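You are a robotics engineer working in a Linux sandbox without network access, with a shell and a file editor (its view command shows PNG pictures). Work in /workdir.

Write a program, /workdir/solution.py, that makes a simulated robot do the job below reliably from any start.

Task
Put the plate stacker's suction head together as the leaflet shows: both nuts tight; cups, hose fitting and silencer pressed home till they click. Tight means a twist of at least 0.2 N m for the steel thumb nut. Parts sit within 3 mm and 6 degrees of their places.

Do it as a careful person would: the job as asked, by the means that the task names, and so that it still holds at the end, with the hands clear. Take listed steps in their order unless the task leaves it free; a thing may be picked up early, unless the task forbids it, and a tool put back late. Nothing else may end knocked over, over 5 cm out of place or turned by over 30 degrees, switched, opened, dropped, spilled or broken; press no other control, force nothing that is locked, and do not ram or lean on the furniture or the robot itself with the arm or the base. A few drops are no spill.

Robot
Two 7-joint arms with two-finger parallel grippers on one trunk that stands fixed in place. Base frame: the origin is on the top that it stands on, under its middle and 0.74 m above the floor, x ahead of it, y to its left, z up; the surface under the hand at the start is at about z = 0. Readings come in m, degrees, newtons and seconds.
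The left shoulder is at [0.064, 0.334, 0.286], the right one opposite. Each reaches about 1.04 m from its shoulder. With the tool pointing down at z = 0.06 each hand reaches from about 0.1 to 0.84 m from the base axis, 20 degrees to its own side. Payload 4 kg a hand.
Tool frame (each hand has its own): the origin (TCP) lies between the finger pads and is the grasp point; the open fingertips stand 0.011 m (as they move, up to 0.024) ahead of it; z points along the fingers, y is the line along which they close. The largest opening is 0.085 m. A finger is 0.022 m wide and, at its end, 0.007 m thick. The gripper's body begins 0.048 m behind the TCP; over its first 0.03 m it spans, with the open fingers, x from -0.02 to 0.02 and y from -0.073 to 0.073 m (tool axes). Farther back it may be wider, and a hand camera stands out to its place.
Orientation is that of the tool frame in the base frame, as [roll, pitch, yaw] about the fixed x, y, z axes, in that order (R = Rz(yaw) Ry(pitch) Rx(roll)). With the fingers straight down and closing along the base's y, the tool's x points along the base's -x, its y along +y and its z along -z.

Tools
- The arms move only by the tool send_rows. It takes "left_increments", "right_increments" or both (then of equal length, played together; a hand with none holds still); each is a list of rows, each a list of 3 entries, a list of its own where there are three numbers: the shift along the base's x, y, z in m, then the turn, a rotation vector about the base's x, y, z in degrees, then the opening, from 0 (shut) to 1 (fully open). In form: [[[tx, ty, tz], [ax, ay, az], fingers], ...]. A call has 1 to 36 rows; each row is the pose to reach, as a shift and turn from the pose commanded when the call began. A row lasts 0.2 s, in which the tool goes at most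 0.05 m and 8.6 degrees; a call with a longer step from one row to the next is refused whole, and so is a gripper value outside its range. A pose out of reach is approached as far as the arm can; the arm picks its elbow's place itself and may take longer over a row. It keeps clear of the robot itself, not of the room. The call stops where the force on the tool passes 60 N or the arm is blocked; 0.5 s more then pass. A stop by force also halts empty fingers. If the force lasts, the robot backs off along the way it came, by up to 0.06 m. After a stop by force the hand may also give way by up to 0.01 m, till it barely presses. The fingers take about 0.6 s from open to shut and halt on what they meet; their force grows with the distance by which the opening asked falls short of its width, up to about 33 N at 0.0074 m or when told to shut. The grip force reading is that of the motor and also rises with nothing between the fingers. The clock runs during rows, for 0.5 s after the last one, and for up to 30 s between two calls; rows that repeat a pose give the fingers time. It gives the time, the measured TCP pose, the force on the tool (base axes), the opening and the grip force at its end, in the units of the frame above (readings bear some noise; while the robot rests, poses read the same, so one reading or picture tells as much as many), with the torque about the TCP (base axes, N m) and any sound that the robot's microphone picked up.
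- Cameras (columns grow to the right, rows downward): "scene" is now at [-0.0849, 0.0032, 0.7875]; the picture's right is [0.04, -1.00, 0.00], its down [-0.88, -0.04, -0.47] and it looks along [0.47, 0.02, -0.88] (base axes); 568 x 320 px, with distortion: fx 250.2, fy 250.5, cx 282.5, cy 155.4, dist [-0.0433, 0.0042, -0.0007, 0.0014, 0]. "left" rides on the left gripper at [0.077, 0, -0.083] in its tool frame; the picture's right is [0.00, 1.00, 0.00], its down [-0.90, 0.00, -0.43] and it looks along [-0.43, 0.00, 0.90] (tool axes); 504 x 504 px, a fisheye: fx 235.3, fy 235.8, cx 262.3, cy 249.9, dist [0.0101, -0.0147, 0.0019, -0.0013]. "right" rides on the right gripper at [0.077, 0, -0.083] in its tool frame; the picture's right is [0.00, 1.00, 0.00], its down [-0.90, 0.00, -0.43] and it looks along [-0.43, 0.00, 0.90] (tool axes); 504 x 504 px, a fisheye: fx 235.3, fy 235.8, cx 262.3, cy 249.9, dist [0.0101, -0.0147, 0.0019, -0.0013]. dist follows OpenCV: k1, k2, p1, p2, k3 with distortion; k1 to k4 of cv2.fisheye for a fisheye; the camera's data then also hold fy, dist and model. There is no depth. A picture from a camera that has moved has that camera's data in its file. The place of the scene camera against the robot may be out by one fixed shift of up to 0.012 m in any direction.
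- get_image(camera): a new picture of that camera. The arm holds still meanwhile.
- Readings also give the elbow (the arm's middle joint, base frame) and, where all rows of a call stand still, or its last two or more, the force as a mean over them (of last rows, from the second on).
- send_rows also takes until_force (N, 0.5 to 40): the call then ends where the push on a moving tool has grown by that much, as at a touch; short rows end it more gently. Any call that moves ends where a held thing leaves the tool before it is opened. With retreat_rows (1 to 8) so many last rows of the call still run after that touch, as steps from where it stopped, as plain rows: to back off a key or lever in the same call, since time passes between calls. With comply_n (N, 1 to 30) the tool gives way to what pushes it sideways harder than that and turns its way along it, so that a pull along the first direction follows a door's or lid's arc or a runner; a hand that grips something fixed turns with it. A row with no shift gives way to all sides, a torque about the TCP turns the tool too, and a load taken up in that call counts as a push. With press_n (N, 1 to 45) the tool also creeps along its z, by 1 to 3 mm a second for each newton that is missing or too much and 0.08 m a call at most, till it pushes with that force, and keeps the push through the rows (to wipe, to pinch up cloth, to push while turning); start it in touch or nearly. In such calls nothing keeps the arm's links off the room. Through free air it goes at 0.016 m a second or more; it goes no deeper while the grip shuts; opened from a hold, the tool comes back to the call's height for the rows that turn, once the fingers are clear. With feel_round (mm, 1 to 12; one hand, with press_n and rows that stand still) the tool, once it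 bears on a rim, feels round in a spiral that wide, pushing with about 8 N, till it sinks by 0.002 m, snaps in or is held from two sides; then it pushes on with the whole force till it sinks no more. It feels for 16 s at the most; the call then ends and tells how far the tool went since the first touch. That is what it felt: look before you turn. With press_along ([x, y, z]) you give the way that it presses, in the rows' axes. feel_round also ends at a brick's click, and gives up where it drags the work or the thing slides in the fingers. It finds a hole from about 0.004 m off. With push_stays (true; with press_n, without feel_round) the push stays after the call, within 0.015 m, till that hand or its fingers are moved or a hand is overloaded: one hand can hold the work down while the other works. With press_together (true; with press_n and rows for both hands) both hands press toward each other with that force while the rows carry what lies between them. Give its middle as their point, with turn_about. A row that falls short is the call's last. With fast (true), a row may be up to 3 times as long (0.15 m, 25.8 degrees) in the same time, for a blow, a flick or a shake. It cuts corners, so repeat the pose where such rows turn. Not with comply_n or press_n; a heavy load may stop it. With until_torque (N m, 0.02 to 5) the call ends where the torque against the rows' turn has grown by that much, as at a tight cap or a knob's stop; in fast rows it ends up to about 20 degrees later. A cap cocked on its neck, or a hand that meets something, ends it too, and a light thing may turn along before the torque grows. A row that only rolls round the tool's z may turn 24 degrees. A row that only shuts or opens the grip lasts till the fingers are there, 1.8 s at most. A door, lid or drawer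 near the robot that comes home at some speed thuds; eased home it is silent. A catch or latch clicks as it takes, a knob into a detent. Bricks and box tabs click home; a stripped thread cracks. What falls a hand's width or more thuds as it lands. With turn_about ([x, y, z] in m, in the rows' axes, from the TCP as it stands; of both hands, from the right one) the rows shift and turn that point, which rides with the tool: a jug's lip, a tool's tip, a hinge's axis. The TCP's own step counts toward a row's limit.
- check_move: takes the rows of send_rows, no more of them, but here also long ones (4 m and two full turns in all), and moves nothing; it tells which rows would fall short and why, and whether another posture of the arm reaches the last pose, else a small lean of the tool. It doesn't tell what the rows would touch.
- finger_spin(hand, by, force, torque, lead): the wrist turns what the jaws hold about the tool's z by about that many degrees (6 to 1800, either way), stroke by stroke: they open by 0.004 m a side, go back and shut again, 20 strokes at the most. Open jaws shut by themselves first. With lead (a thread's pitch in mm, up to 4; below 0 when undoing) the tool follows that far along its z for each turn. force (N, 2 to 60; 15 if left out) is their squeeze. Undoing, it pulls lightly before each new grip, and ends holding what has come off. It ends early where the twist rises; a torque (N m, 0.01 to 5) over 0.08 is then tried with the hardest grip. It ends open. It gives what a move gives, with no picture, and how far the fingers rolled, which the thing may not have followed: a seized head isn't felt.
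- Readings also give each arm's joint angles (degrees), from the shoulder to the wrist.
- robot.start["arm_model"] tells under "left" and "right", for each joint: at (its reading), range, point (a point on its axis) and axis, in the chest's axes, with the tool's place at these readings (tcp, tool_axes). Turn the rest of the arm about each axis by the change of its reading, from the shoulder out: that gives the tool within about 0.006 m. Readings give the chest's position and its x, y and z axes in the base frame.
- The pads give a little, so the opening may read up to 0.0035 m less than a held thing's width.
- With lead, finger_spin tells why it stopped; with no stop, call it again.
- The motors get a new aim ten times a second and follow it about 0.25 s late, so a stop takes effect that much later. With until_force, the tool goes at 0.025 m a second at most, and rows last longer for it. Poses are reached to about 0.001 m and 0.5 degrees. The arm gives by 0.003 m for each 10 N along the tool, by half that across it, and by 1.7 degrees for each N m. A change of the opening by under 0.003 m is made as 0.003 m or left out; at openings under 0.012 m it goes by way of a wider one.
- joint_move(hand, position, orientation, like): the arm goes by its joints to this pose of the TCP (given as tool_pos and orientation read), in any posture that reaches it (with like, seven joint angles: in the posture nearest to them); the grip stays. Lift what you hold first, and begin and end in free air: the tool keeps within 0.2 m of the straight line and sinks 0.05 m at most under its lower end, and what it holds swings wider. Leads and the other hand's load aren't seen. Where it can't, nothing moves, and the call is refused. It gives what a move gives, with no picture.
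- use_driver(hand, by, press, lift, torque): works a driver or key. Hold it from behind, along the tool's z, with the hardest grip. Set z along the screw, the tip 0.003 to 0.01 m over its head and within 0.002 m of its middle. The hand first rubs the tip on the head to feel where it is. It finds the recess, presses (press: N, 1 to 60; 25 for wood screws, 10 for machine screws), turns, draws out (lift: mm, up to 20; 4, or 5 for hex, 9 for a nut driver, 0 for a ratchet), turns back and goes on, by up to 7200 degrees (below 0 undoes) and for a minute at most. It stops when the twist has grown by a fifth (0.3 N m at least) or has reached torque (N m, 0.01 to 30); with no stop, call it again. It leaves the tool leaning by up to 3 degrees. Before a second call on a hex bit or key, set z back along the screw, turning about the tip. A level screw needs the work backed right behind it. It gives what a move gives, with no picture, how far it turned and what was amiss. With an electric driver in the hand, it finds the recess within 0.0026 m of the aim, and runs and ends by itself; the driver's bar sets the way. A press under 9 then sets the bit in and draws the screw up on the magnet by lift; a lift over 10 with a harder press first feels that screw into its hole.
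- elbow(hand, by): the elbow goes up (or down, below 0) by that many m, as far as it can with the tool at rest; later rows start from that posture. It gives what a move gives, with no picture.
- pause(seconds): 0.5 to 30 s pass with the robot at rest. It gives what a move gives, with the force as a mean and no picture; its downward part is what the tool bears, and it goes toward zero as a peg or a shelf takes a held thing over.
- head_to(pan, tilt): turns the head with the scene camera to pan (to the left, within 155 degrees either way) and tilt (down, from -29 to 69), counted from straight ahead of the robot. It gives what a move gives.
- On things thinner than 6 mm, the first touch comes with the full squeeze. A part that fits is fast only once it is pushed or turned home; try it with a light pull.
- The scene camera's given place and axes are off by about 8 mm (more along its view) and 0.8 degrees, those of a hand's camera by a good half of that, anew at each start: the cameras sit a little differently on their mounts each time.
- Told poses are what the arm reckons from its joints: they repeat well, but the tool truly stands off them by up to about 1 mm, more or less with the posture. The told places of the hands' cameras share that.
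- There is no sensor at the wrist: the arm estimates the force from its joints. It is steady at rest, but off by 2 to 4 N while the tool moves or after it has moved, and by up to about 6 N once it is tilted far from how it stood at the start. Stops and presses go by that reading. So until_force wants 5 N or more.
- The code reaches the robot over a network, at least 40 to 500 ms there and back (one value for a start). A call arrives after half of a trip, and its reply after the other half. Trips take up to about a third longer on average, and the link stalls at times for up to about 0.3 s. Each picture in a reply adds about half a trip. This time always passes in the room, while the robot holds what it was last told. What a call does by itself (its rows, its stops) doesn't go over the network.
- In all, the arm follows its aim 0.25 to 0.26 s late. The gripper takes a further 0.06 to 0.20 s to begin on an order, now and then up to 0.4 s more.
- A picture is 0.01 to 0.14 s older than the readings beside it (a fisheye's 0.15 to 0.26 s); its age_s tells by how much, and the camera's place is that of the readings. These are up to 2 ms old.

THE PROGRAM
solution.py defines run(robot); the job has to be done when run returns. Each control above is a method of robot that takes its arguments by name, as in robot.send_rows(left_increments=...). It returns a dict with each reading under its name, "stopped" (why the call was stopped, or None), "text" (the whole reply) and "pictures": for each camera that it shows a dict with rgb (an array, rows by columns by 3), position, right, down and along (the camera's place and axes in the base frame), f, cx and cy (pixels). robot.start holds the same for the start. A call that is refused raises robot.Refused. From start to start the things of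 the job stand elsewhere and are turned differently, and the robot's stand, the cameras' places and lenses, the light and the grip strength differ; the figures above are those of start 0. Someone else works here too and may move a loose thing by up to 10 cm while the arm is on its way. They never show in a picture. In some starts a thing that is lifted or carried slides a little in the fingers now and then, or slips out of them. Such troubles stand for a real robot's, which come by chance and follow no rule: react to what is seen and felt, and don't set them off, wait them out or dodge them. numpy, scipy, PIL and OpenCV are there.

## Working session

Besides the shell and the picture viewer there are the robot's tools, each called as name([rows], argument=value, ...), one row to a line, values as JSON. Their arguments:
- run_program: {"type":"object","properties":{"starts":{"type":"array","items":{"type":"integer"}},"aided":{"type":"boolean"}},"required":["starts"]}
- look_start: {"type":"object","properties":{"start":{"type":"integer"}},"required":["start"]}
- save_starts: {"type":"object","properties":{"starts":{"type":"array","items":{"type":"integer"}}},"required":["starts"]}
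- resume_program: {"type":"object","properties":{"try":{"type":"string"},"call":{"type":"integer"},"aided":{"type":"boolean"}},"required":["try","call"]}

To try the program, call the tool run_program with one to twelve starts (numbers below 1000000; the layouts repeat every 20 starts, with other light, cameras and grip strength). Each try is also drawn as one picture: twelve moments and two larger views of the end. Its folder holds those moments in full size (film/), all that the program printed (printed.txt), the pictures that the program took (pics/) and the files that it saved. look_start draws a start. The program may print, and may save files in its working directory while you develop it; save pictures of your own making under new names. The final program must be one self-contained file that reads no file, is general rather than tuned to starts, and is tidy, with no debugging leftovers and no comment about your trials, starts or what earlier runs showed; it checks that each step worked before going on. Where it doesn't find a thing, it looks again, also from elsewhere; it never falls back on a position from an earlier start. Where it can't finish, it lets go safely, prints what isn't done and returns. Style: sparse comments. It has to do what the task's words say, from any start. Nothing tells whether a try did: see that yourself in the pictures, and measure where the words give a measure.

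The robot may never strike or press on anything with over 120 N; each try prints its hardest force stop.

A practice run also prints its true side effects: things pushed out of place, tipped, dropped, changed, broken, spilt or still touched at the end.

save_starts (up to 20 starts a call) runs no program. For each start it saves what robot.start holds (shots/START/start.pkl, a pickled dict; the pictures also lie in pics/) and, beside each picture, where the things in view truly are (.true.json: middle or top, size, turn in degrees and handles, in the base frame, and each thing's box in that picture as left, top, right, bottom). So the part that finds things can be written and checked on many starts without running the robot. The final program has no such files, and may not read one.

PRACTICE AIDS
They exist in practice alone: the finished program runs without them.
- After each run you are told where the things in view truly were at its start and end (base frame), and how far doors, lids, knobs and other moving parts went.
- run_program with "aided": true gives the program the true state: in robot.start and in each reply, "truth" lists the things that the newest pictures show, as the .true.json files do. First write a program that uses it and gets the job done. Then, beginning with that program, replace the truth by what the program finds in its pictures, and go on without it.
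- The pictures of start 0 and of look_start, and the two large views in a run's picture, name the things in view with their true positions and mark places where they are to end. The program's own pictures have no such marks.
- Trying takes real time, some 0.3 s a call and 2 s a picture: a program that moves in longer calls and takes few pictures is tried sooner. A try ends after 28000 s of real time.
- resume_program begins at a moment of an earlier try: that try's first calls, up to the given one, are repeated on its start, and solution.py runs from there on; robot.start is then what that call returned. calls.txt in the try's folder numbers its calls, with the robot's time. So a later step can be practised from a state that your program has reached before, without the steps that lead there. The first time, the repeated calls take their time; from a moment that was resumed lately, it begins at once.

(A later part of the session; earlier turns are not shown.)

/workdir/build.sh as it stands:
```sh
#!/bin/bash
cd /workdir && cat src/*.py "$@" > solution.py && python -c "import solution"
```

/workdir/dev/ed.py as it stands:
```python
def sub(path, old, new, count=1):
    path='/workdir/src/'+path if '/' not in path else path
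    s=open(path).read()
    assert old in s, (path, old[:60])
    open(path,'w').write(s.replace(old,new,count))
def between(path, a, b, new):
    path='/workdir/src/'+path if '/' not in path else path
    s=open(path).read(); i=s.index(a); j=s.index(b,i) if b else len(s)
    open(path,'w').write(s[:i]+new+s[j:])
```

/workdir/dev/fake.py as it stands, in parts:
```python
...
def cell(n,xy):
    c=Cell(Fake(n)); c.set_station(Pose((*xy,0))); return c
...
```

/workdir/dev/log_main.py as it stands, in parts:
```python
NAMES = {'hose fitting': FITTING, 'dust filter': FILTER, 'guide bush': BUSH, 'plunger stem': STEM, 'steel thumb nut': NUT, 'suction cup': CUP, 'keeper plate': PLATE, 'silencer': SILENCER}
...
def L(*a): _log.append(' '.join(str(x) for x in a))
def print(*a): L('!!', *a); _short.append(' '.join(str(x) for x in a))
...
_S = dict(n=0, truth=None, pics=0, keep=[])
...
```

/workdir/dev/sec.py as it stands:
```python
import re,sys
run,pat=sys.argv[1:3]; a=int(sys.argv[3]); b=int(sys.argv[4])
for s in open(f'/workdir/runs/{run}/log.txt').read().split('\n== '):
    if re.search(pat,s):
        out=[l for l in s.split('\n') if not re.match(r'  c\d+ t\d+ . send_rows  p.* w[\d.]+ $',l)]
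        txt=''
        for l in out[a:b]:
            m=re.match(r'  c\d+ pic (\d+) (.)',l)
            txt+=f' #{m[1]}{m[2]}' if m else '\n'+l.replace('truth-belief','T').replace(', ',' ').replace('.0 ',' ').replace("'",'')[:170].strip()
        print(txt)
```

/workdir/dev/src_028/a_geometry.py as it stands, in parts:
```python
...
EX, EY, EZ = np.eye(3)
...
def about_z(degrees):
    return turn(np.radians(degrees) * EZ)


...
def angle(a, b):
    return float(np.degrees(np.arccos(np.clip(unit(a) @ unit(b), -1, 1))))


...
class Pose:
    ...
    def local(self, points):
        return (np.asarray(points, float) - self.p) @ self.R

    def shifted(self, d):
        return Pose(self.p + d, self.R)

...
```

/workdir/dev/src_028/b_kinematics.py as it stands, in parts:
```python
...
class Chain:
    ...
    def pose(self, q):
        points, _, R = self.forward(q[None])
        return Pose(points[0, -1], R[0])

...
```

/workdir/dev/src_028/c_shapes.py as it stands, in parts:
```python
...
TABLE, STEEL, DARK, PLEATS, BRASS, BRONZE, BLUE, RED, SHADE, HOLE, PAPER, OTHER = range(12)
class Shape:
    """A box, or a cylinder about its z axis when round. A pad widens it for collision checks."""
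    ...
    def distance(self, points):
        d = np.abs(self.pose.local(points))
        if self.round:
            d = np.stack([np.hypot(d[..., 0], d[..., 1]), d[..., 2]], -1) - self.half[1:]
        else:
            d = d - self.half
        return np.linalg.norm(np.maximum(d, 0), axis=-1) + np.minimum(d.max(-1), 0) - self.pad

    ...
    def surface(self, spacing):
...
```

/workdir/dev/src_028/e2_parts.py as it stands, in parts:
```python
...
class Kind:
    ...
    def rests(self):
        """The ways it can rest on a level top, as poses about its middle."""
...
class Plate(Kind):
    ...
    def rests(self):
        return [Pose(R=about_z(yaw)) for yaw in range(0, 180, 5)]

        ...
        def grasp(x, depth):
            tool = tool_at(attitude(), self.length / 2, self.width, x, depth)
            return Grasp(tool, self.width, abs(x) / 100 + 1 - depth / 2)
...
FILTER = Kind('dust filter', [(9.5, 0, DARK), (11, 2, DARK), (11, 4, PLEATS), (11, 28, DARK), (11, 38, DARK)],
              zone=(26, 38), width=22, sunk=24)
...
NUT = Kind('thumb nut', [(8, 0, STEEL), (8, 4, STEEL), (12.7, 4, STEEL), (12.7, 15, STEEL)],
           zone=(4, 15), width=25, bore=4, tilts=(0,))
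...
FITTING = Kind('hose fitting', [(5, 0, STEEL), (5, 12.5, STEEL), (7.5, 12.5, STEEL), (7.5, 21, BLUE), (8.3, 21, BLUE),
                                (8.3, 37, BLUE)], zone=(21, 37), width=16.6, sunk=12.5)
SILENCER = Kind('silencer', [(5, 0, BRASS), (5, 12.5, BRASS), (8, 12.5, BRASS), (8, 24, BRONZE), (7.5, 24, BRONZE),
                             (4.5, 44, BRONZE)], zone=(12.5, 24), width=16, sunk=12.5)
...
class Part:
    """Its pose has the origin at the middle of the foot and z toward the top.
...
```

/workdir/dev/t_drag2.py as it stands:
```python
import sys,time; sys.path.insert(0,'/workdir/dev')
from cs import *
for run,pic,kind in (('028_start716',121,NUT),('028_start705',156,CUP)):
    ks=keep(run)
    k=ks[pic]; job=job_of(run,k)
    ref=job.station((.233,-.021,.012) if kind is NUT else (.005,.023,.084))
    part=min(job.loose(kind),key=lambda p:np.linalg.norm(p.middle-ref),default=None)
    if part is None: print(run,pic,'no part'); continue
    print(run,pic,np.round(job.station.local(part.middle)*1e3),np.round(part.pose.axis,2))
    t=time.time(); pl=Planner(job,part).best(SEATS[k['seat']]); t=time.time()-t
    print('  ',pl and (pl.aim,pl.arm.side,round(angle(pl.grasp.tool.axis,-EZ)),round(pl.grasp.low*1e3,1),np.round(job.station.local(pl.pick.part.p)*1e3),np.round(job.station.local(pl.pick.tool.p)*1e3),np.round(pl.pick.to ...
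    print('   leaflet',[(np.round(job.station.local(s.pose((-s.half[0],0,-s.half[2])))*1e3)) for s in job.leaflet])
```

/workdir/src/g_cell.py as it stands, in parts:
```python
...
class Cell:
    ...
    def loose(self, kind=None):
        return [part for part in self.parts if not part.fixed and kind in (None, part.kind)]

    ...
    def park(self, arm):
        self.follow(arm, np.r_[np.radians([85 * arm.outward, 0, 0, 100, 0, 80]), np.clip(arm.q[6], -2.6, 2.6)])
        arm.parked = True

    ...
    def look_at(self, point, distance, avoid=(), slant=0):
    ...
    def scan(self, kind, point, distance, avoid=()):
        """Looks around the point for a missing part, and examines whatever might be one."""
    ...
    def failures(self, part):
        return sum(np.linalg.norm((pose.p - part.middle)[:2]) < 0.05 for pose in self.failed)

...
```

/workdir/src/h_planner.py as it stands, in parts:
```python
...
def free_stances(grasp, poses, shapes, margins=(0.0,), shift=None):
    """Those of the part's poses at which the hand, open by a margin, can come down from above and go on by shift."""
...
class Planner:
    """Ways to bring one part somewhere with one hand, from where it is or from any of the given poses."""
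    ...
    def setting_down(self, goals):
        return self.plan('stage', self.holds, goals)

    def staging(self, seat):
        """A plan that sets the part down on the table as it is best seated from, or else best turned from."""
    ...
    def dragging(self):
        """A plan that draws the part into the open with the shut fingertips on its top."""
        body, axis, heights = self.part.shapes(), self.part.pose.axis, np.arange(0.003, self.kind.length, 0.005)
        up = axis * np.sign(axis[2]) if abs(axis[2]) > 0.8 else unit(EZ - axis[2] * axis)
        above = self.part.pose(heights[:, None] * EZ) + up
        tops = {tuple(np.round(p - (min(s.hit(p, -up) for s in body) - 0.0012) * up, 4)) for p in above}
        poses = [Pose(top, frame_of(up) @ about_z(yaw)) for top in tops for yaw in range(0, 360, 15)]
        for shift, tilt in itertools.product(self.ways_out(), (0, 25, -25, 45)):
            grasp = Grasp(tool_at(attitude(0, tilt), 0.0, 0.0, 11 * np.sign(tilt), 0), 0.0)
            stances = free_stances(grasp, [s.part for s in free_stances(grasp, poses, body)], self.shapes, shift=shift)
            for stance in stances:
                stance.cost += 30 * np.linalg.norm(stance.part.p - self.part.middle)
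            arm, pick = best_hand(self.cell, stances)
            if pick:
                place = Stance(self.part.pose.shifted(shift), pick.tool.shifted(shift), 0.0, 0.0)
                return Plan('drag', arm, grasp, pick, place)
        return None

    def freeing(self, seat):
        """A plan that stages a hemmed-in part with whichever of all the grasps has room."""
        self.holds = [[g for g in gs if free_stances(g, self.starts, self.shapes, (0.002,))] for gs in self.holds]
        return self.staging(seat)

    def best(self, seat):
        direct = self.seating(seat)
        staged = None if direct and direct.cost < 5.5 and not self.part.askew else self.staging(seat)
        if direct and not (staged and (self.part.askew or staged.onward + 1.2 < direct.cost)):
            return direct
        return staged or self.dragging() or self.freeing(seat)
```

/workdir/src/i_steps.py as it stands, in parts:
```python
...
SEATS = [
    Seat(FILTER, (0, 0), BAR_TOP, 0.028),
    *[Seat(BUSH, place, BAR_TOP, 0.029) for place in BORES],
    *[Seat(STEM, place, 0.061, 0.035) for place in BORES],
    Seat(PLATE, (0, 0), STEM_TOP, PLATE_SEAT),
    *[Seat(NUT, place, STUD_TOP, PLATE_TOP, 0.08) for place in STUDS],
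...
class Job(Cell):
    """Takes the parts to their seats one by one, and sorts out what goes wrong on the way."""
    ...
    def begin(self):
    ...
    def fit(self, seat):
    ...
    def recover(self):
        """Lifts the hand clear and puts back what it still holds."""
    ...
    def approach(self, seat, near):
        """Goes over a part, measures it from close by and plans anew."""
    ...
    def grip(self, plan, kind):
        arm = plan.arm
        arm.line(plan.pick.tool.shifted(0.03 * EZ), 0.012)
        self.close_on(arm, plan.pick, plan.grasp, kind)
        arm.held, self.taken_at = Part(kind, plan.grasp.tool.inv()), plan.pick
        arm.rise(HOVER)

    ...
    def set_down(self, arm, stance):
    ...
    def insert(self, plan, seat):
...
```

```bash
cd /workdir; for r in 806 800 809 803; do grep -B7 -A0 "^!! .*lean" runs/031_start$r/log.txt | grep -v "pic\|^--" >/dev/null; grep -h -B2 -A0 "until_force': 25\|^!! " runs/031_start$r/log.txt | grep "send_rows\|^!!" | grep -v "w8[45]" | cut -c1-130; done
```

```text
  c45 t116 r send_rows  p[144.4, -75.7, 26.1] F[-0.0, 2.0, 1.0] w39.2 
  c46 t118 r send_rows  p[144.4, -75.7, 26.0] F[-0.0, 2.0, 1.0] w23.9 
!! thumb nut it slipped out of the fingers
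  c77 t193 r send_rows {'until_force': 8} p[152.9, -3.8, 45.8] F[-2.0, 1.0, 2.0] w0.0 {'stopped': 'stopped in row 13 (right hand):
  c78 t194 r send_rows  p[152.8, -3.6, 45.6] F[-1.0, 0.0, 5.0] w0.0 
  c79 t198 r send_rows {'until_force': 25} p[185.2, -59.5, 43.6] F[-0.0, 1.0, 1.0] w0.0 
!! mb nut tilt 25 yaw 180 lean 0.42 along -1 aside 1 90 -> 90
  c103 t252 r send_rows {'until_force': 8} p[148.7, 1.8, 48.2] F[-0.0, 0.0, 1.0] w0.0 {'stopped': 'stopped in row 13 (right hand):
  c104 t253 r send_rows  p[148.5, 1.7, 48.2] F[-0.0, 0.0, 3.0] w0.0 
  c105 t257 r send_rows {'until_force': 25} p[92.3, -30.8, 46.0] F[-0.0, -1.0, 0.0] w0.0 
!! mb nut tilt 0 yaw 90 lean 0.0 along 20 aside 0 90 -> 90
  c124 t305 r send_rows {'until_force': 8} p[134.6, -12.6, 45.8] F[-1.0, 0.0, 3.0] w0.0 {'stopped': 'stopped in row 13 (right hand
  c125 t306 r send_rows  p[134.5, -12.6, 45.7] F[0.0, -0.0, 6.0] w0.0 
  c126 t310 r send_rows {'until_force': 25} p[184.7, -54.3, 43.7] F[-1.0, 1.0, 0.0] w0.0 
!! mb nut tilt -25 yaw 200 lean 0.39 along -2 aside 1 90 -> 90
  c161 t399 r send_rows {'until_force': 8} p[146.8, -102.2, 47.0] F[-1.0, 1.0, 2.0] w0.0 {'stopped': 'stopped in row 13 (right han
  c162 t399 r send_rows  p[146.8, -102.4, 47.0] F[-1.0, 2.0, 3.0] w0.0 
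  c163 t404 r send_rows {'until_force': 25} p[177.7, -160.6, 45.3] F[-1.0, 1.0, 2.0] w0.0 
!! filter tilt -25 yaw 180 lean 0.41 along 24 aside 0 90 -> 90
  c182 t447 r send_rows {'until_force': 8} p[125.5, -211.0, 42.2] F[0.0, 2.0, 2.0] w0.0 {'stopped': 'stopped in row 13 (right hand
  c183 t448 r send_rows  p[125.6, -211.0, 42.0] F[-0.0, 2.0, 6.0] w0.0 
  c184 t452 r send_rows {'until_force': 25} p[153.8, -153.9, 42.0] F[-1.0, -4.0, 7.0] w0.0 
!! Traceback (most recent call last):
  c65 t158 r send_rows {'until_force': 8} p[-128.4, 126.5, 48.4] F[-0.0, -1.0, 3.0] w0.0 {'stopped': 'stopped in row 13 (right han
  c66 t159 r send_rows  p[-127.9, 127.7, 48.4] F[-1.0, -2.0, 7.0] w0.0 
  c67 t163 r send_rows {'until_force': 25} p[-95.5, 184.4, 46.7] F[-0.0, -1.0, 1.0] w0.0 
!! mb nut tilt 0 yaw 0 lean -0.0 along 24 aside 0 90 -> 180
!! thumb nut no drag plan 0 90
!! thumb nut no drag plan 0 180
!! thumb nut no drag plan 0 200
  c162 t400 l send_rows {'until_force': 8} p[-147.3, 76.5, 47.0] F[-1.0, 1.0, 2.0] w0.0 {'stopped': 'stopped in row 13 (left hand)
  c163 t401 l send_rows  p[-146.8, 77.0, 47.1] F[-2.0, -1.0, 4.0] w0.0 
  c164 t405 l send_rows {'until_force': 25} p[-179.1, 133.6, 45.9] F[1.0, -0.0, 1.0] w0.0 
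!! filter tilt -25 yaw 180 lean 0.37 along 13 aside -1 90 -> 90
!! plunger stem none was found that can be taken
  c65 t182 r send_rows {'until_force': 8} p[125.1, -50.2, 49.7] F[-0.0, 0.0, 1.0] w0.0 {'stopped': 'stopped in row 13 (right hand)
  c66 t183 r send_rows  p[125.1, -50.2, 49.7] F[-1.0, 0.0, 3.0] w0.0 
  c67 t187 r send_rows {'until_force': 25} p[125.7, 15.2, 48.5] F[-0.0, -1.0, 0.0] w0.0 
!! mb nut tilt 25 yaw 0 lean -0.12 along 20 aside 0 90 -> 180
  c111 t292 r send_rows {'until_force': 8} p[128.1, -47.3, 47.4] F[0.0, 0.0, 2.0] w0.0 {'stopped': 'stopped in row 13 (right hand)
  c112 t293 r send_rows  p[128.1, -47.3, 47.4] F[0.0, 0.0, 4.0] w0.0 
  c113 t297 r send_rows {'until_force': 25} p[178.0, -89.3, 46.0] F[0.0, 1.0, 0.0] w0.0 
!! mb nut tilt 0 yaw 200 lean -0.0 along 16 aside -1 90 -> 0
  c148 t374 r send_rows {'until_force': 8} p[125.9, 50.3, 49.8] F[1.0, -0.0, 1.0] w0.0 {'stopped': 'stopped in row 13 (right hand)
  c149 t375 r send_rows  p[125.9, 50.3, 49.7] F[0.0, -1.0, 3.0] w0.0 
  c150 t380 r send_rows {'until_force': 25} p[76.9, 91.9, 48.1] F[2.0, -1.0, 1.0] w0.0 
!! mb nut tilt 25 yaw 200 lean 0.15 along 14 aside -4 90 -> 0
  c184 t463 r send_rows {'until_force': 8} p[124.6, -50.4, 49.9] F[1.0, -0.0, 3.0] w0.0 {'stopped': 'stopped in row 13 (right hand
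  c185 t464 r send_rows  p[124.8, -50.0, 50.0] F[0.0, -2.0, 6.0] w0.0 
  c186 t468 r send_rows {'until_force': 25} p[104.7, 12.1, 48.0] F[1.0, -0.0, 1.0] w0.0 
!! mb nut tilt -25 yaw 20 lean -0.36 along 25 aside -7 90 -> 180
  c225 t576 l send_rows {'until_force': 8} p[124.4, 68.2, 42.5] F[-0.0, 0.0, 1.0] w0.0 {'stopped': 'stopped in row 13 (left hand):
  c226 t577 l send_rows  p[124.2, 68.3, 42.4] F[-0.0, 1.0, 3.0] w0.0 
  c227 t581 l send_rows {'until_force': 25} p[134.9, 132.1, 41.1] F[-1.0, -0.0, 4.0] w0.0 
!! e bush tilt 45 yaw 200 lean 0.61 along 57 aside 0 83 -> 83
!! plunger stem none was found that can be taken
  c65 t182 r send_rows {'until_force': 8} p[122.0, 34.7, 48.8] F[-0.0, 0.0, 2.0] w0.0 {'stopped': 'stopped in row 13 (right hand):
  c66 t183 r send_rows  p[122.4, 34.6, 48.9] F[-2.0, -1.0, 5.0] w0.0 
  c67 t187 r send_rows {'until_force': 25} p[121.4, -30.6, 47.3] F[-0.0, 0.0, 1.0] w0.0 
!! mb nut tilt 45 yaw 180 lean 0.68 along 18 aside 0 90 -> 0
  c102 t263 r send_rows {'until_force': 8} p[128.5, 27.2, 50.6] F[-0.0, -1.0, 2.0] w0.0 {'stopped': 'stopped in row 13 (right hand
  c103 t264 r send_rows  p[128.4, 27.2, 50.6] F[-1.0, -1.0, 3.0] w0.0 
  c104 t268 r send_rows {'until_force': 25} p[160.4, -29.7, 48.8] F[2.0, 0.0, 1.0] w0.0 
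!! mb nut tilt 25 yaw 0 lean 0.37 along 13 aside 0 90 -> 180
  c139 t355 r send_rows {'until_force': 8} p[127.0, -99.0, 50.5] F[-1.0, -1.0, 1.0] w0.0 {'stopped': 'stopped in row 13 (right han
  c140 t356 r send_rows  p[127.2, -98.7, 50.5] F[-1.0, -2.0, 3.0] w0.0 
  c141 t360 r send_rows {'until_force': 25} p[77.5, -56.9, 49.1] F[-0.0, -1.0, 0.0] w0.0 
!! mb nut tilt 25 yaw 20 lean 0.38 along 9 aside 1 90 -> 180
  c183 t460 r send_rows {'until_force': 8} p[124.6, -64.7, 48.9] F[-1.0, 0.0, 2.0] w0.0 {'stopped': 'stopped in row 13 (right hand
  c184 t461 r send_rows  p[124.5, -64.6, 48.9] F[-1.0, 0.0, 3.0] w0.0 
  c185 t465 r send_rows {'until_force': 25} p[175.9, -105.0, 46.9] F[-1.0, 0.0, -0.0] w0.0 
!! mb nut tilt 45 yaw 200 lean 0.43 along 16 aside -3 90 -> 0
  c228 t573 l send_rows {'until_force': 8} p[234.9, 298.6, 40.2] F[-0.0, -3.0, 6.0] w0.0 
  c229 t574 l send_rows  p[234.9, 298.9, 39.9] F[-1.0, -3.0, 4.0] w0.0 
  c230 t578 l send_rows {'until_force': 25} p[198.1, 246.2, 38.4] F[2.0, 0.0, 2.0] w0.0 
!! on cup tilt 45 yaw 90 lean 0.15 along 10 aside 0 73 -> 73
!! plunger stem none was found that can be taken
```

```bash
cd /workdir && cat > /tmp/e.py <<'EOF'
import sys; sys.path.insert(0,'/workdir/dev')
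from ed import *
f='h_planner.py'
sub(f,"stance.cost += 30 * np.linalg.norm(stance.part.p - self.part.middle)","""off = stance.part.p - self.part.middle
                stance.cost += 30 * np.linalg.norm(np.cross(off, up)) - 300 * off @ up""")
between(f,"    def freeing(self, seat):","    def best(",'''    def freeing(self, seat):
        """A plan that stages a hemmed-in part with whichever of all the grasps has room, right up to the leaflet."""
        close = Planner(self.cell, self.part)
        close.shapes = [Shape(s.pose, s.half, PAPER) if s.skin == PAPER else s for s in self.shapes]
        close.holds = [[g for g in gs if free_stances(g, self.starts, close.shapes, (0.002,))] for gs in self.holds]
        return close.staging(seat)

''')
sub(f,"""        return staged or self.dragging() or self.freeing(seat)
""","""        if self.cell.failures(self.part) % 2:
            return staged or self.freeing(seat) or self.dragging()
        return staged or self.dragging() or self.freeing(seat)
""")
EOF
python /tmp/e.py && ./build.sh && cat >> dev/t_drag2.py <<'EOF'
    if kind is NUT:
        t=time.time(); pl=Planner(job,part).freeing(SEATS[k['seat']])
        print('   freeing',pl and (pl.aim,pl.arm.side,round(angle(pl.grasp.tool.axis,-EZ)),round(pl.grasp.cost,1),np.round(job.station.local(pl.pick.tool.p)*1e3),np.round(pl.pick.tool.axis,2),pl.pick.opening),round(time.time()-t))
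        break
EOF
python dev/t_drag2.py
```

```text
028_start716 121 [233. -21.  12.] [ 1.    0.01 -0.  ]
   ('drag', 'right', 25, np.float64(0.0), array([233., -21.,  26.]), array([233., -21.,  53.]), array([ 0.11, -0.41, -0.91]), array([-63.,  17.,   0.])) 5
   leaflet [array([236.,  60.,   0.])]
   freeing ('stage', 'left', 90, np.float64(0.1), array([229., -22.,  36.]), array([-0., -0., -1.]), np.float64(0.0394)) 19
```

```bash
cd /workdir && cat > dev/foot_main.py <<'EOF'


CAP = 3000
TRIES = 8
_S['tail'] = 16
class _Done(BaseException): pass
def _run(robot):
    job = Job(robot); job.begin()
    rng = np.random.default_rng(int(abs(job.station.p.sum()) * 1e7))
    face = job.leaflet[0]; foot = face.pose((-face.half[0], 0, -face.half[2])); along = face.pose.R[:, 1]; back = np.cross(along, EZ)
    best, insert = Planner.best, Job.insert
    def insert2(job, plan, seat):
        if seat.kind is NUT:
            job.set_down(plan.arm, plan.pick); job.parts[-1].fixed = len([p for p in job.parts if p.kind is NUT and p.fixed]) == 0; return
        return insert(job, plan, seat)
    Job.insert = insert2
    for kind in (NUT, NUT, FILTER, FITTING, SILENCER):
        seat = next(s for s in SEATS if s.kind is kind); job.failed, job.cleared = [], []
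        L('== put', kind.name)
        try:
            def lay(self, seat):
                self.shapes = [s for s in self.shapes if s.skin != PAPER]
                bare = Shape(face.pose, face.half)
                for y in ys:
                    axis = back * sign if kind is NUT else along * sign
                    rest = min(kind.rests()[2:], key=lambda r: angle(r.axis, axis))
                    rest = Pose(R=about_z(np.degrees(np.arctan2(axis[1], axis[0]) - np.arctan2(rest.axis[1], rest.axis[0])))) * rest
                    for d in np.arange(0, 0.04, 0.001):
                        goal = rest.shifted(foot + y * along - d * back)
                        if bare.distance(Part(kind, goal).surface(0.004)).min() > -0.0005: break
                    plan = self.setting_down([goal])
                    if plan: return plan
                return best(self, seat)
            ys, sign = rng.uniform(-0.17, 0.17, 4), rng.choice([1, -1])
            Planner.best = lay
            try: plan = job.approach(seat, job.station.p)
            finally: Planner.best = best
            job.grip(plan, kind); job.set_down(plan.arm, plan.place)
            place = job.parts.pop().middle
            job.look_at(place, 0.25)
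            t = min((x for x in _S['truth'] if NAMES.get(x['name']) is kind), key=lambda x: np.linalg.norm(place - x['centre']), default=None)
            print(kind.name, 'put', t and (round((foot - t['centre']) @ back * 1e3), t['tilt']), sign)
            others = [p for p in job.loose(kind)]
            for p in others: p.fixed = True
            t0 = job.arms[0].reply['t']
            job.scan(kind, place * (1, 1, 0), 0.25)
            try: job.fit(seat); print('  OK', len(job.failed))
            finally:
                for p in others: p.fixed = False
        except Trouble as t:
            print('  LOST', kind.name, t); job.recover()
    for arm in job.arms: job.park(arm)
EOF
./build.sh dev/log_main.py dev/foot_main.py
```

```text
(no output)
```

run_program(starts=[801,804,806,811,816,818], aided=true)

```text
start 801: the program ran to its end; ended at 1423 s after 520 calls; force stops 0; side effects: none; picture: runs/032_start801/film.png
truly, at the start (base frame, m): guide bush middle [0.112, 0.015, 0.016], turned -148.0 degrees; plunger stem middle [0.294, 0.103, 0.039], turned -90.0 degrees; guide bush middle [0.166, -0.242, 0.016], turned 144.0 degrees; plunger stem middle [0.294, 0.061, 0.039], turned -90.0 degrees; guide bush middle [0.248, 0.175, 0.016], turned -37.0 degrees; plunger stem middle [0.294, 0.019, 0.039], turned -90.0 degrees; guide bush middle [0.387, -0.179, 0.016], turned -23.0 degrees; plunger stem middle [0.294, -0.023, 0.039], turned -90.0 degrees; dust filter middle [0.471, -0.493, 0.019], turned -94.0 degrees; keeper plate middle [0.39, 0.02, 0.015], turned -90.0 degrees; suction cup middle [0.26, -0.455, 0.031], turned -96.0 degrees; suction cup middle [0.248, -0.499, 0.031], turned -90.0 degrees; suction cup middle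 [0.248, -0.541, 0.031], turned -90.0 degrees; suction cup middle [0.248, -0.583, 0.031], turned -90.0 degrees; steel thumb nut middle [0.484, -0.419, 0.008], turned -74.0 degrees; steel thumb nut middle [0.276, -0.666, 0.008], turned 83.0 degrees
truly, at the end (base frame, m): guide bush middle [0.112, 0.015, 0.016], turned -148.0 degrees; plunger stem middle [0.294, 0.103, 0.039], turned -90.0 degrees; guide bush middle [0.166, -0.242, 0.016], turned 144.0 degrees; plunger stem middle [0.294, 0.061, 0.039], turned -90.0 degrees; guide bush middle [0.248, 0.175, 0.016], turned -37.0 degrees; plunger stem middle [0.294, 0.019, 0.039], turned -90.0 degrees; guide bush middle [0.387, -0.179, 0.016], turned -23.0 degrees; plunger stem middle [0.294, -0.023, 0.039], turned -90.0 degrees; dust filter middle [0.289, -0.24, 0.047], turned 15.0 degrees; keeper plate middle [0.39, 0.019, 0.015], turned -91.0 degrees; suction cup middle [0.26, -0.455, 0.031], turned -96.0 degrees; suction cup middle [0.248, -0.499, 0.031], turned -90.0 degrees; suction cup middle [0.248, -0.541, 0.031], turned -90.0 degrees; suction cup middle [0.248, -0.583, 0.031], turned -90.0 degrees; steel thumb nut middle [0.29, -0.162, 0.087], turned -53.0 degrees; steel thumb nut middle [0.138, -0.067, 0.008], turned -130.0 degrees
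thumb nut put (151, 0) 1
  OK 0
thumb nut put (4, 90) -1
  OK 0
dust filter put (9, 90) 1
  OK 1
hose fitting put None 1
  OK 1
silencer put None 1
  OK 1 | t 1423 calls 518 real 1354 cpu 461

start 804: the program ran to its end; ended at 2266 s after 713 calls; force stops 0; side effects: none; picture: runs/032_start804/film.png
truly, at the start (base frame, m): guide bush middle [0.304, 0.217, 0.013], turned -135.0 degrees; plunger stem middle [0.294, 0.403, 0.039], turned -90.0 degrees; guide bush middle [0.174, 0.126, 0.016], turned -122.0 degrees; plunger stem middle [0.294, 0.361, 0.039], turned -90.0 degrees; guide bush middle [0.39, 0.161, 0.016], turned 34.0 degrees; plunger stem middle [0.294, 0.319, 0.039], turned -90.0 degrees; guide bush middle [0.39, 0.485, 0.016], turned -122.0 degrees; plunger stem middle [0.294, 0.277, 0.039], turned -90.0 degrees; dust filter middle [0.356, -0.126, 0.019], turned 102.0 degrees; keeper plate middle [0.39, 0.32, 0.015], turned -90.0 degrees; suction cup middle [0.248, -0.157, 0.031], turned -90.0 degrees; suction cup middle [0.248, -0.199, 0.031], turned -90.0 degrees; suction cup middle [0.248, -0.241, 0.031], turned -90.0 degrees; suction cup middle [0.248, -0.283, 0.031], turned -90.0 degrees; steel thumb nut middle [0.497, -0.232, 0.008], turned -168.0 degrees; steel thumb nut middle [0.184, -0.004, 0.008], turned -33.0 degrees
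truly, at the end (base frame, m): guide bush middle [0.304, 0.217, 0.013], turned -135.0 degrees; plunger stem middle [0.294, 0.403, 0.039], turned -90.0 degrees; guide bush middle [0.174, 0.126, 0.016], turned -122.0 degrees; plunger stem middle [0.294, 0.361, 0.039], turned -90.0 degrees; guide bush middle [0.39, 0.161, 0.016], turned 34.0 degrees; plunger stem middle [0.294, 0.319, 0.039], turned -90.0 degrees; guide bush middle [0.39, 0.485, 0.016], turned -122.0 degrees; plunger stem middle [0.294, 0.277, 0.039], turned -90.0 degrees; dust filter middle [0.29, 0.06, 0.047], turned 104.0 degrees; keeper plate middle [0.39, 0.32, 0.015], turned -90.0 degrees; suction cup middle [0.248, -0.157, 0.031], turned -90.0 degrees; suction cup middle [0.248, -0.199, 0.031], turned -90.0 degrees; suction cup middle [0.248, -0.241, 0.031], turned -90.0 degrees; suction cup middle [0.248, -0.283, 0.031], turned -90.0 degrees; steel thumb nut middle [0.291, 0.138, 0.095], turned -68.0 degrees; steel thumb nut middle [0.29, 0.138, 0.08], turned -7.0 degrees
thumb nut: it slipped out of the fingers
  OK 1
thumb nut put (221, 0) 1
thumb nut: none was found that can be taken
  OK 1
dust filter put (4, 90) 1
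  OK 1
hose fitting put None -1
hose fitting: none was found that can be taken
hose fitting: there is no way to take it
hose fitting: none was found that can be taken
hose fitting: none was found that can be taken
hose fitting: none was found that can be taken
  LOST hose fitting the hose fitting could not be fitted
silencer put None -1
  OK 1 | t 2266 calls 712 real 2525 cpu 1070

start 806: the program ran to its end; ended at 1403 s after 521 calls; force stops 0; side effects: none; picture: runs/032_start806/film.png
truly, at the start (base frame, m): guide bush middle [0.283, 0.258, 0.016], turned -139.0 degrees; plunger stem middle [0.244, 0.353, 0.039], turned -90.0 degrees; guide bush middle [0.118, 0.25, 0.016], turned 117.0 degrees; plunger stem middle [0.244, 0.311, 0.039], turned -90.0 degrees; guide bush middle [0.093, 0.013, 0.016], turned 117.0 degrees; plunger stem middle [0.244, 0.269, 0.039], turned -90.0 degrees; guide bush middle [0.435, 0.202, 0.016], turned 124.0 degrees; plunger stem middle [0.244, 0.227, 0.039], turned -90.0 degrees; dust filter middle [0.358, -0.248, 0.019], turned -53.0 degrees; keeper plate middle [0.34, 0.27, 0.015], turned -90.0 degrees; suction cup middle [0.198, -0.207, 0.031], turned -90.0 degrees; suction cup middle [0.198, -0.249, 0.031], turned -90.0 degrees; suction cup middle [0.198, -0.291, 0.031], turned -90.0 degrees; suction cup middle [0.198, -0.333, 0.031], turned -90.0 degrees; steel thumb nut middle [0.147, -0.386, 0.008], turned 85.0 degrees; steel thumb nut middle [0.381, -0.079, 0.008], turned 139.0 degrees
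truly, at the end (base frame, m): guide bush middle [0.283, 0.258, 0.016], turned -139.0 degrees; plunger stem middle [0.244, 0.353, 0.039], turned -90.0 degrees; guide bush middle [0.118, 0.25, 0.016], turned 117.0 degrees; plunger stem middle [0.244, 0.311, 0.039], turned -90.0 degrees; plunger stem middle [0.244, 0.269, 0.039], turned -90.0 degrees; guide bush middle [0.435, 0.202, 0.016], turned 124.0 degrees; plunger stem middle [0.244, 0.227, 0.039], turned -90.0 degrees; dust filter middle [0.24, 0.01, 0.047], turned 92.0 degrees; keeper plate middle [0.34, 0.27, 0.015], turned -90.0 degrees; suction cup middle [0.198, -0.207, 0.031], turned -90.0 degrees; suction cup middle [0.198, -0.249, 0.031], turned -90.0 degrees; suction cup middle [0.198, -0.291, 0.031], turned -90.0 degrees; suction cup middle [0.198, -0.333, 0.031], turned -90.0 degrees; steel thumb nut middle [0.39, 0.085, 0.008], turned 9.0 degrees; steel thumb nut middle [0.24, 0.088, 0.074], turned 175.0 degrees; hose fitting middle [0.24, 0.129, 0.058], turned -173.0 degrees
  LOST thumb nut it slipped out of the fingers
thumb nut put (234, 180) 1
  OK 0
dust filter put (5, 90) 1
  OK 1
hose fitting put None 1
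  OK 0
silencer put None -1
silencer: the fingertips did not meet its top
silencer: the fingertips did not meet its top
silencer: the fingertips did not meet its top
silencer: the fingertips did not meet its top
  LOST silencer the silencer could not be fitted | t 1403 calls 519 real 1281 cpu 394

start 811: the program ran to its end; ended at 1660 s after 631 calls; force stops 0; side effects: none; picture: runs/032_start811/film.png
truly, at the start (base frame, m): guide bush middle [0.058, 0.255, 0.016], turned 179.0 degrees; plunger stem middle [0.244, 0.353, 0.039], turned -90.0 degrees; guide bush middle [0.309, 0.05, 0.009], turned -88.0 degrees; plunger stem middle [0.244, 0.311, 0.039], turned -90.0 degrees; guide bush middle [0.143, 0.12, 0.016], turned -44.0 degrees; plunger stem middle [0.244, 0.269, 0.039], turned -90.0 degrees; guide bush middle [0.42, 0.114, 0.016], turned -135.0 degrees; plunger stem middle [0.244, 0.227, 0.039], turned -90.0 degrees; dust filter middle [0.049, -0.245, 0.019], turned -127.0 degrees; keeper plate middle [0.34, 0.27, 0.015], turned -90.0 degrees; suction cup middle [0.198, -0.207, 0.031], turned -90.0 degrees; suction cup middle [0.198, -0.249, 0.031], turned -90.0 degrees; suction cup middle [0.198, -0.291, 0.031], turned -90.0 degrees; suction cup middle [0.198, -0.333, 0.031], turned -90.0 degrees; steel thumb nut middle [0.392, -0.012, 0.008], turned 166.0 degrees; steel thumb nut middle [0.403, -0.338, 0.008], turned -130.0 degrees
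truly, at the end (base frame, m): guide bush middle [0.058, 0.255, 0.016], turned 179.0 degrees; plunger stem middle [0.244, 0.353, 0.039], turned -90.0 degrees; guide bush middle [0.309, 0.05, 0.009], turned -88.0 degrees; plunger stem middle [0.244, 0.311, 0.039], turned -90.0 degrees; guide bush middle [0.143, 0.12, 0.016], turned -44.0 degrees; plunger stem middle [0.244, 0.269, 0.039], turned -90.0 degrees; guide bush middle [0.42, 0.114, 0.016], turned -135.0 degrees; plunger stem middle [0.244, 0.227, 0.039], turned -90.0 degrees; dust filter middle [0.24, 0.011, 0.047], turned -136.0 degrees; keeper plate middle [0.34, 0.27, 0.015], turned -90.0 degrees; suction cup middle [0.198, -0.207, 0.031], turned -90.0 degrees; suction cup middle [0.198, -0.249, 0.031], turned -90.0 degrees; suction cup middle [0.198, -0.291, 0.031], turned -90.0 degrees; suction cup middle [0.198, -0.333, 0.031], turned -90.0 degrees; steel thumb nut middle [0.24, 0.088, 0.08], turned -143.0 degrees; hose fitting middle [0.435, 0.026, 0.008], turned 169.0 degrees
thumb nut: it is not on the thread
thumb nut: it does not show from close by
thumb nut: it is not on the thread
thumb nut: it does not show from close by
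thumb nut: it is not on the thread
thumb nut: it slipped out of the fingers
thumb nut: its top is out of reach
thumb nut: the left arm does not get there
thumb nut: the left arm does not get there
thumb nut: the left arm does not get there
  LOST thumb nut the thumb nut could not be fitted
dust filter put (7, 90) -1
  OK 1
  LOST hose fitting it slipped out of the fingers
silencer put None 1
  OK 1 | t 1660 calls 595 real 1421 cpu 403

start 816: the program ran to its end; ended at 1058 s after 374 calls; force stops 0; side effects: none; picture: runs/032_start816/film.png
truly, at the start (base frame, m): guide bush middle [0.344, 0.343, 0.016], turned 1.0 degrees; plunger stem middle [0.294, 0.303, 0.039], turned -90.0 degrees; guide bush middle [0.098, 0.243, 0.016], turned 53.0 degrees; plunger stem middle [0.294, 0.261, 0.039], turned -90.0 degrees; guide bush middle [0.332, 0.21, 0.016], turned -4.0 degrees; plunger stem middle [0.294, 0.219, 0.039], turned -90.0 degrees; guide bush middle [0.123, -0.093, 0.016], turned -31.0 degrees; plunger stem middle [0.294, 0.177, 0.039], turned -90.0 degrees; dust filter middle [0.326, -0.336, 0.019], turned -74.0 degrees; keeper plate middle [0.39, 0.22, 0.015], turned -90.0 degrees; suction cup middle [0.248, -0.257, 0.031], turned -90.0 degrees; suction cup middle [0.248, -0.299, 0.031], turned -90.0 degrees; suction cup middle [0.248, -0.341, 0.031], turned -90.0 degrees; suction cup middle [0.248, -0.383, 0.031], turned -90.0 degrees; steel thumb nut middle [0.458, -0.211, 0.008], turned 164.0 degrees; steel thumb nut middle [0.198, -0.248, 0.008], turned -40.0 degrees
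truly, at the end (base frame, m): guide bush middle [0.344, 0.343, 0.016], turned 1.0 degrees; plunger stem middle [0.294, 0.303, 0.039], turned -90.0 degrees; guide bush middle [0.098, 0.243, 0.016], turned 53.0 degrees; plunger stem middle [0.294, 0.261, 0.039], turned -90.0 degrees; guide bush middle [0.332, 0.21, 0.016], turned -4.0 degrees; plunger stem middle [0.294, 0.219, 0.039], turned -90.0 degrees; guide bush middle [0.123, -0.093, 0.016], turned -31.0 degrees; plunger stem middle [0.294, 0.177, 0.039], turned -90.0 degrees; dust filter middle [0.326, -0.337, 0.019], turned -74.0 degrees; keeper plate middle [0.39, 0.22, 0.015], turned -90.0 degrees; suction cup middle [0.248, -0.257, 0.031], turned -90.0 degrees; suction cup middle [0.248, -0.299, 0.031], turned -90.0 degrees; suction cup middle [0.248, -0.341, 0.031], turned -90.0 degrees; suction cup middle [0.248, -0.383, 0.031], turned -90.0 degrees; steel thumb nut middle [0.29, 0.038, 0.095], turned -137.0 degrees; steel thumb nut middle [0.29, 0.038, 0.08], turned -55.0 degrees
thumb nut put (238, 0) 1
thumb nut: it slipped out of the fingers
  OK 1
thumb nut put (239, 0) 1
  OK 0
  LOST dust filter there is no clear way for the right arm
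hose fitting put None -1
  OK 1
silencer put None -1
  OK 1 | t 1058 calls 373 real 869 cpu 195

start 818: the program ran to its end; ended at 1207 s after 455 calls; force stops 0; side effects: none; picture: runs/032_start818/film.png
truly, at the start (base frame, m): guide bush middle [0.057, 0.579, 0.016], turned 154.0 degrees; plunger stem middle [0.244, 0.553, 0.039], turned -90.0 degrees; guide bush middle [0.515, 0.428, 0.016], turned -5.0 degrees; plunger stem middle [0.244, 0.511, 0.039], turned -90.0 degrees; guide bush middle [0.119, 0.219, 0.016], turned -118.0 degrees; plunger stem middle [0.244, 0.469, 0.039], turned -90.0 degrees; guide bush middle [0.114, 0.162, 0.016], turned -18.0 degrees; plunger stem middle [0.244, 0.427, 0.039], turned -90.0 degrees; dust filter middle [0.077, 0.048, 0.019], turned 0.0 degrees; keeper plate middle [0.34, 0.47, 0.015], turned -90.0 degrees; suction cup middle [0.198, -0.007, 0.031], turned -90.0 degrees; suction cup middle [0.198, -0.049, 0.031], turned -90.0 degrees; suction cup middle [0.198, -0.091, 0.031], turned -90.0 degrees; suction cup middle [0.222, -0.135, 0.031], turned -83.0 degrees; steel thumb nut middle [0.117, -0.166, 0.008], turned 21.0 degrees; steel thumb nut middle [0.305, -0.113, 0.008], turned -171.0 degrees
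truly, at the end (base frame, m): guide bush middle [0.057, 0.579, 0.016], turned 154.0 degrees; plunger stem middle [0.244, 0.553, 0.039], turned -90.0 degrees; guide bush middle [0.515, 0.428, 0.016], turned -5.0 degrees; plunger stem middle [0.244, 0.511, 0.039], turned -90.0 degrees; guide bush middle [0.119, 0.219, 0.016], turned -118.0 degrees; plunger stem middle [0.244, 0.469, 0.039], turned -90.0 degrees; guide bush middle [0.114, 0.162, 0.016], turned -18.0 degrees; plunger stem middle [0.244, 0.427, 0.039], turned -90.0 degrees; dust filter middle [0.072, -0.011, 0.019], turned 1.0 degrees; keeper plate middle [0.34, 0.47, 0.015], turned -90.0 degrees; suction cup middle [0.198, -0.007, 0.031], turned -90.0 degrees; suction cup middle [0.198, -0.049, 0.031], turned -90.0 degrees; suction cup middle [0.198, -0.091, 0.031], turned -90.0 degrees; suction cup middle [0.222, -0.135, 0.031], turned -83.0 degrees; steel thumb nut middle [0.117, -0.166, 0.008], turned 21.0 degrees; steel thumb nut middle [0.389, 0.135, 0.008], turned -97.0 degrees
thumb nut put (6, 90) -1
  OK 0
thumb nut put (6, 90) -1
thumb nut: it is not where it was seen
  OK 1
  LOST dust filter the fingers did not close on it
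hose fitting put None -1
  OK 1
silencer put None 1
  OK 1 | t 1207 calls 454 real 1065 cpu 318
```

```bash
cd /workdir && python dev/sec.py 032_start804 '^hose fitting' 0 60 | cut -c1-190; echo ------; python dev/sec.py 032_start806 '^silencer' 0 60 | cut -c1-190
```

```text
hose fitting [0 119 39.5] cpu 409 #164r #165r #166r
examined hose fitting [217 23.2 8.4] -> (hose fitting [217.1 23.3 8.4] tilt 90 )
plan None
!! hose fitting: none was found that can be taken #167r
scanned [178.8 -6.9 0.0] [(ting [217 23 8.0])]
plan None #168r #169r #170r
examined hose fitting [216.4 23.6 8.4] -> (hose fitting [216.7 23.5 8.3] tilt 90 )
plan right drag tilt 45 short 0 low 0 open 0 cost -1.4 onward 20 to [154.3 58.8 8.4] [-0. -1. -0.] #171r
measured hose fitting [217 23.4 8.4] tilt 90 share 0.74
plan None
!! hose fitting: there is no way to take it #172r
scanned [211.9 17 0.0] [(ting [217 23 8.0])] #173r #174r #175r
examined hose fitting [217 23.2 8.2] -> (hose fitting [217 23.2 8.2] tilt 90 )
plan None
!! hose fitting: none was found that can be taken #176r
scanned [178.7 -6.6 0.0] [(ting [217 23 8.0])]
plan None #177r #178r #179r
examined hose fitting [217.1 23.2 8.0] -> (hose fitting [217.1 23.2 8.0] tilt 90 )
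plan None
!! hose fitting: none was found that can be taken #180r
scanned [178.6 -6.6 0.0] [(ting [217 23 8.0])]
plan None #181r #182r #183r
examined hose fitting [217.2 23.2 7.9] -> (hose fitting [217.2 23.2 8.0] tilt 90 )
plan None
!! hose fitting: none was found that can be taken
!!   LOST hose fitting the hose fitting could not be fitted
------

silencer [0 -119 39.5] cpu 208 #89r #90r #91r
examined silencer [228.9 91.8 8.3] -> (silencer [228.8 92 8.3] tilt 90 )
plan right drag tilt 45 short 0 low 0 open 0 cost -2 onward 20 to [179.8 27.4 8.3] [-0. -1. -0.] #92r
measured silencer [229.4 92.1 9.0] tilt 90 share 0.71
plan right drag tilt 45 short 0 low 0 open 0 cost -2.1 onward 20 to [180.1 27.5 9.0] [-0. -1.  0.]
c378 t980 r send_rows {until_force: 8} p[225.5 98.9 41.0] F[-1 1 9.0] w0
c380 t987 r send_rows {until_force: 25} p[174.8 12.3 40.0] F[-0 2 0.0] w0 #93r
scanned [180.1 27.5 0.0] [(ncer [229 91 8.0])] #94r #95l #96l
examined silencer [229 91.4 8.5] -> (silencer [229 91.4 8.5] tilt 90 )
plan left drag tilt 25 short 0 low 0 open 0 cost 0.4 onward 20 to [180.6 26.8 8.5] [-0.1 -1.   0. ] #97l
measured silencer [229.1 91.6 8.7] tilt 90 share 0.71
plan left drag tilt 25 short 0 low 0 open 0 cost 0.1 onward 20 to [180.6 27 8.7] [-0.1 -1.   0. ]
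c402 t1050 l send_rows {until_force: 8} p[227.5 71.1 36.9] F[-2 -1 -0.0] w0
!! silencer: the fingertips did not meet its top #98l
scanned [227.5 71.1 0.0] [(ncer [229 91 8.0])] #99l #100l #101l
examined silencer [229.3 91.8 8.7] -> (silencer [229.3 91.8 8.7] tilt 90 )
plan left drag tilt 25 short 0 low 0 open 0 cost 1.7 onward 20 to [180.7 27.2 8.6] [-0.1 -1.   0. ] #102l
measured silencer [229.2 92 9.3] tilt 90 share 0.72
plan left drag tilt 25 short 0 low 0 open 0 cost 1.4 onward 20 to [180.6 27.3 9.2] [-0.1 -1.   0. ]
c419 t1097 l send_rows {until_force: 8} p[228.1 76.7 38.6] F[-2 -0 1.0] w0
!! silencer: the fingertips did not meet its top #103l
scanned [228.1 76.7 0.0] [(ncer [229 93 8.0])] #104l #105l #106l
examined silencer [229.3 92.2 8.5] -> (silencer [229.3 92.2 8.5] tilt 90 )
plan left drag tilt 25 short 0 low 0 open 0 cost 3.4 onward 20 to [181 27.6 8.5] [-0.1 -1.   0. ] #107l
measured silencer [229.2 91.9 8.9] tilt 90 share 0.71
plan left drag tilt 25 short 0 low 0 open 0 cost 3 onward 20 to [180.8 27.2 8.8] [-0.1 -1.   0. ]
c436 t1152 l send_rows {until_force: 8} p[228.3 75.7 38.1] F[-2 -1 2.0] w0
!! silencer: the fingertips did not meet its top #108l
scanned [228.3 75.7 0.0] [(ncer [229 93 8.0])] #109l #110l #111l
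examined silencer [229.1 92.4 8.8] -> (silencer [229.1 92.4 8.8] tilt 90 )
plan left drag tilt 25 short 0 low 0 open 0 cost 4.5 onward 20 to [180.8 27.7 8.7] [-0.1 -1.   0. ] #112l
measured silencer [229.2 92.8 9.4] tilt 89 share 0.72
plan left drag tilt 25 short 0 low 0 open 0 cost 4.3 onward 20 to [180.7 28.1 9.2] [-0.1 -1.   0. ]
c452 t1197 l send_rows {until_force: 8} p[228.4 80.9 39.1] F[-2 -2 2.0] w0
c454 t1203 l send_rows {until_force: 25} p[178.3 -3.6 37.4] F[-2 -0 -1.0] w0 #113l
```

```bash
cd /workdir && grep -n -B14 -A3 "its top is out of reach" runs/032_start811/log.txt | cut -c1-250; grep -c refused runs/032_start811/log.txt; grep -n -B12 "does not get there" runs/032_start811/log.txt | head -16 | cut -c1-250; grep -n -B8 "no clear way" runs/032_start816/log.txt | cut -c1-200
```

```text
210-  c228 t471 r send_rows {'until_force': 10} p[0.4, 77.3, 103.1] F[-0.0, -1.0, 0.0] w23.9 {'stopped': 'stopped in row 6 (right hand): F'}
211-  c229 t471 r send_rows {'until_force': 8} p[0.3, 77.2, 103.1] F[-0.0, -3.0, -1.0] w23.9 
212-  c230 t519 r finger_sp {'by': 720, 'lead': 1.25, 'torque': 0.45} p[0.2, 77.7, 99.4] F[-1.0, 1.0, -0.0] w35.7 {'fingers rolled': '720.0', 'strokes': '5'}
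213-  c231 t520 r send_rows  p[0.3, 77.8, 99.4] F[-1.0, 1.0, -0.0] w35.7 
214-  c232 t520 r send_rows  p[0.2, 76.5, 102.5] F[-1.0, 1.0, -1.0] w35.7 
215-  c233 t578 r finger_sp {'by': 720, 'lead': 1.25, 'torque': 0.45} p[0.2, 77.6, 100.6] F[0.0, 2.0, -1.0] w36.1 {'fingers rolled': '720.0', 'strokes': '6'}
216-  c234 t579 r send_rows  p[0.2, 77.6, 100.6] F[0.0, 2.0, -1.0] w36.1 
217-  c235 t580 r send_rows  p[0.8, 76.6, 102.8] F[-1.0, 3.0, -0.0] w36.1 
218-  c236 t645 r finger_sp {'by': 720, 'lead': 1.25, 'torque': 0.45} p[-0.3, 77.7, 100.0] F[1.0, 2.0, -0.0] w36.5 {'stopped': 'the twist at the wrist rose to the torque asked for', 'fingers rolled': '682.0', 'strokes': '7'}
219-  c237 t646 r send_rows  p[-0.3, 77.7, 100.0] F[1.0, 2.0, -0.0] w36.5 
220-  c238 t647 r send_rows  p[0.6, 77.0, 102.6] F[-1.0, 1.0, -0.0] w36.5 
221-  c239 t674 r finger_sp {'by': 720, 'lead': 1.25, 'torque': 0.45} p[-0.8, 77.3, 102.0] F[-1.0, 2.0, 0.0] w36.5 {'stopped': 'the twist at the wrist rose to the torque asked for', 'fingers rolled': '153.0', 'strokes': '4'}
222-  c240 t675 r send_rows  p[-0.8, 77.3, 102.1] F[-1.0, 2.0, 0.0] w36.5 
223-  c241 t677 r send_rows  p[-0.6, 77.6, 152.6] F[-0.0, 2.0, 0.0] w36.5 
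224:!! thumb nut: its top is out of reach
225-  c242 t678 r send_rows  p[-1.0, 77.0, 192.9] F[-1.0, 3.0, 0.0] w36.5 
226-  c244 t681 r send_rows  p[-33.7, 67.6, 166.0] F[-0.0, 2.0, 1.0] w85.1 
227-  c245 pic 55 right
34
268-  refused left joint_move was refused: it found no way there; nothing moved [-88.0, -5.0, -2.0, 95.0, -0.0, 90.0, 155.0] [-101.0, 58.0, -28.0, 129.0, 4.0, 57.0, 135.0]
269-  c303 t873 l send_rows  p[-145.5, 592.6, 262.4] F[-0.0, 2.0, 0.0] w30.0 
270-  refused left joint_move was refused: it found no way there; nothing moved [-85.0, 12.0, -2.0, 105.0, -0.0, 81.0, 151.0] [-101.0, 58.0, -28.0, 129.0, 4.0, 57.0, 135.0]
271-  c304 t875 l send_rows  p[-138.1, 534.3, 152.4] F[0.0, 2.0, -0.0] w30.0 
272-  refused left joint_move was refused: it found no way there; nothing moved [-84.0, 28.0, -2.0, 114.0, -2.0, 72.0, 150.0] [-101.0, 58.0, -28.0, 129.0, 4.0, 57.0, 135.0]
273-  c305 t878 l send_rows  p[-126.5, 439.6, 87.7] F[0.0, 2.0, -0.0] w30.0 
274-  refused left joint_move was refused: it found no way there; nothing moved [-84.0, 44.0, -4.0, 123.0, -5.0, 64.0, 152.0] [-101.0, 58.0, -28.0, 129.0, 4.0, 57.0, 135.0]
275-  c306 t879 l send_rows  p[-114.0, 384.8, 76.4] F[-1.0, 3.0, 0.0] w30.0 
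276-  refused left joint_move was refused: it found no way there; nothing moved [-82.0, -5.0, 2.0, 95.0, 0.0, 90.0, 154.0] [-101.0, 58.0, -28.0, 129.0, 4.0, 57.0, 135.0]
277-  c308 t885 l send_rows  p[-141.7, 593.6, 262.7] F[0.0, 1.0, -1.0] w30.0 
278-  refused left joint_move was refused: it found no way there; nothing moved [-80.0, 12.0, 2.0, 105.0, 0.0, 81.0, 151.0] [-101.0, 58.0, -28.0, 129.0, 4.0, 57.0, 135.0]
279-  c309 t887 l send_rows  p[-137.6, 534.9, 151.5] F[-0.0, 2.0, 0.0] w30.0 
280:!! thumb nut: the left arm does not get there
--
306-  refused left joint_move was refused: it found no way there; nothing moved [-85.0, -5.0, 0.0, 95.0, 0.0, 90.0, 154.0] [-101.0, 58.0, -28.0, 129.0, 4.0, 56.0, 135.0]
307-  c326 t968 l send_rows  p[-145.3, 594.2, 262.7] F[1.0, 1.0, -0.0] w29.6 
127-  c150 t498 r send_rows  p[-201.6, -599.0, 342.5] F[2.0, -0.0, 1.0] w35.9 
128-  c155 pic 27 right
129-   measured dust filter [34.9, -296.0, 18.4] tilt 0 share 0.86  truth-belief [1.1, -1.4, 0.6] tilt 0
130-  c157 t514 r send_rows  p[49.0, -299.8, 75.8] F[2.0, 3.0, -0.0] w35.9 
131-  c158 t516 r send_rows {'until_force': 10} p[49.3, -299.7, 46.4] F[2.0, 3.0, 1.0] w35.9 
132-  c159 t517 r send_rows  p[49.4, -299.7, 46.2] F[2.0, 3.0, 2.0] w35.9 
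133-  c160 t518 r send_rows  p[49.4, -299.7, 46.2] F[2.0, 3.0, 2.0] w21.5 
134-  c161 t520 r send_rows  p[49.1, -299.4, 96.7] F[2.0, 2.0, -2.0] w21.5 
135:!!   LOST dust filter there is no clear way for the right arm
```

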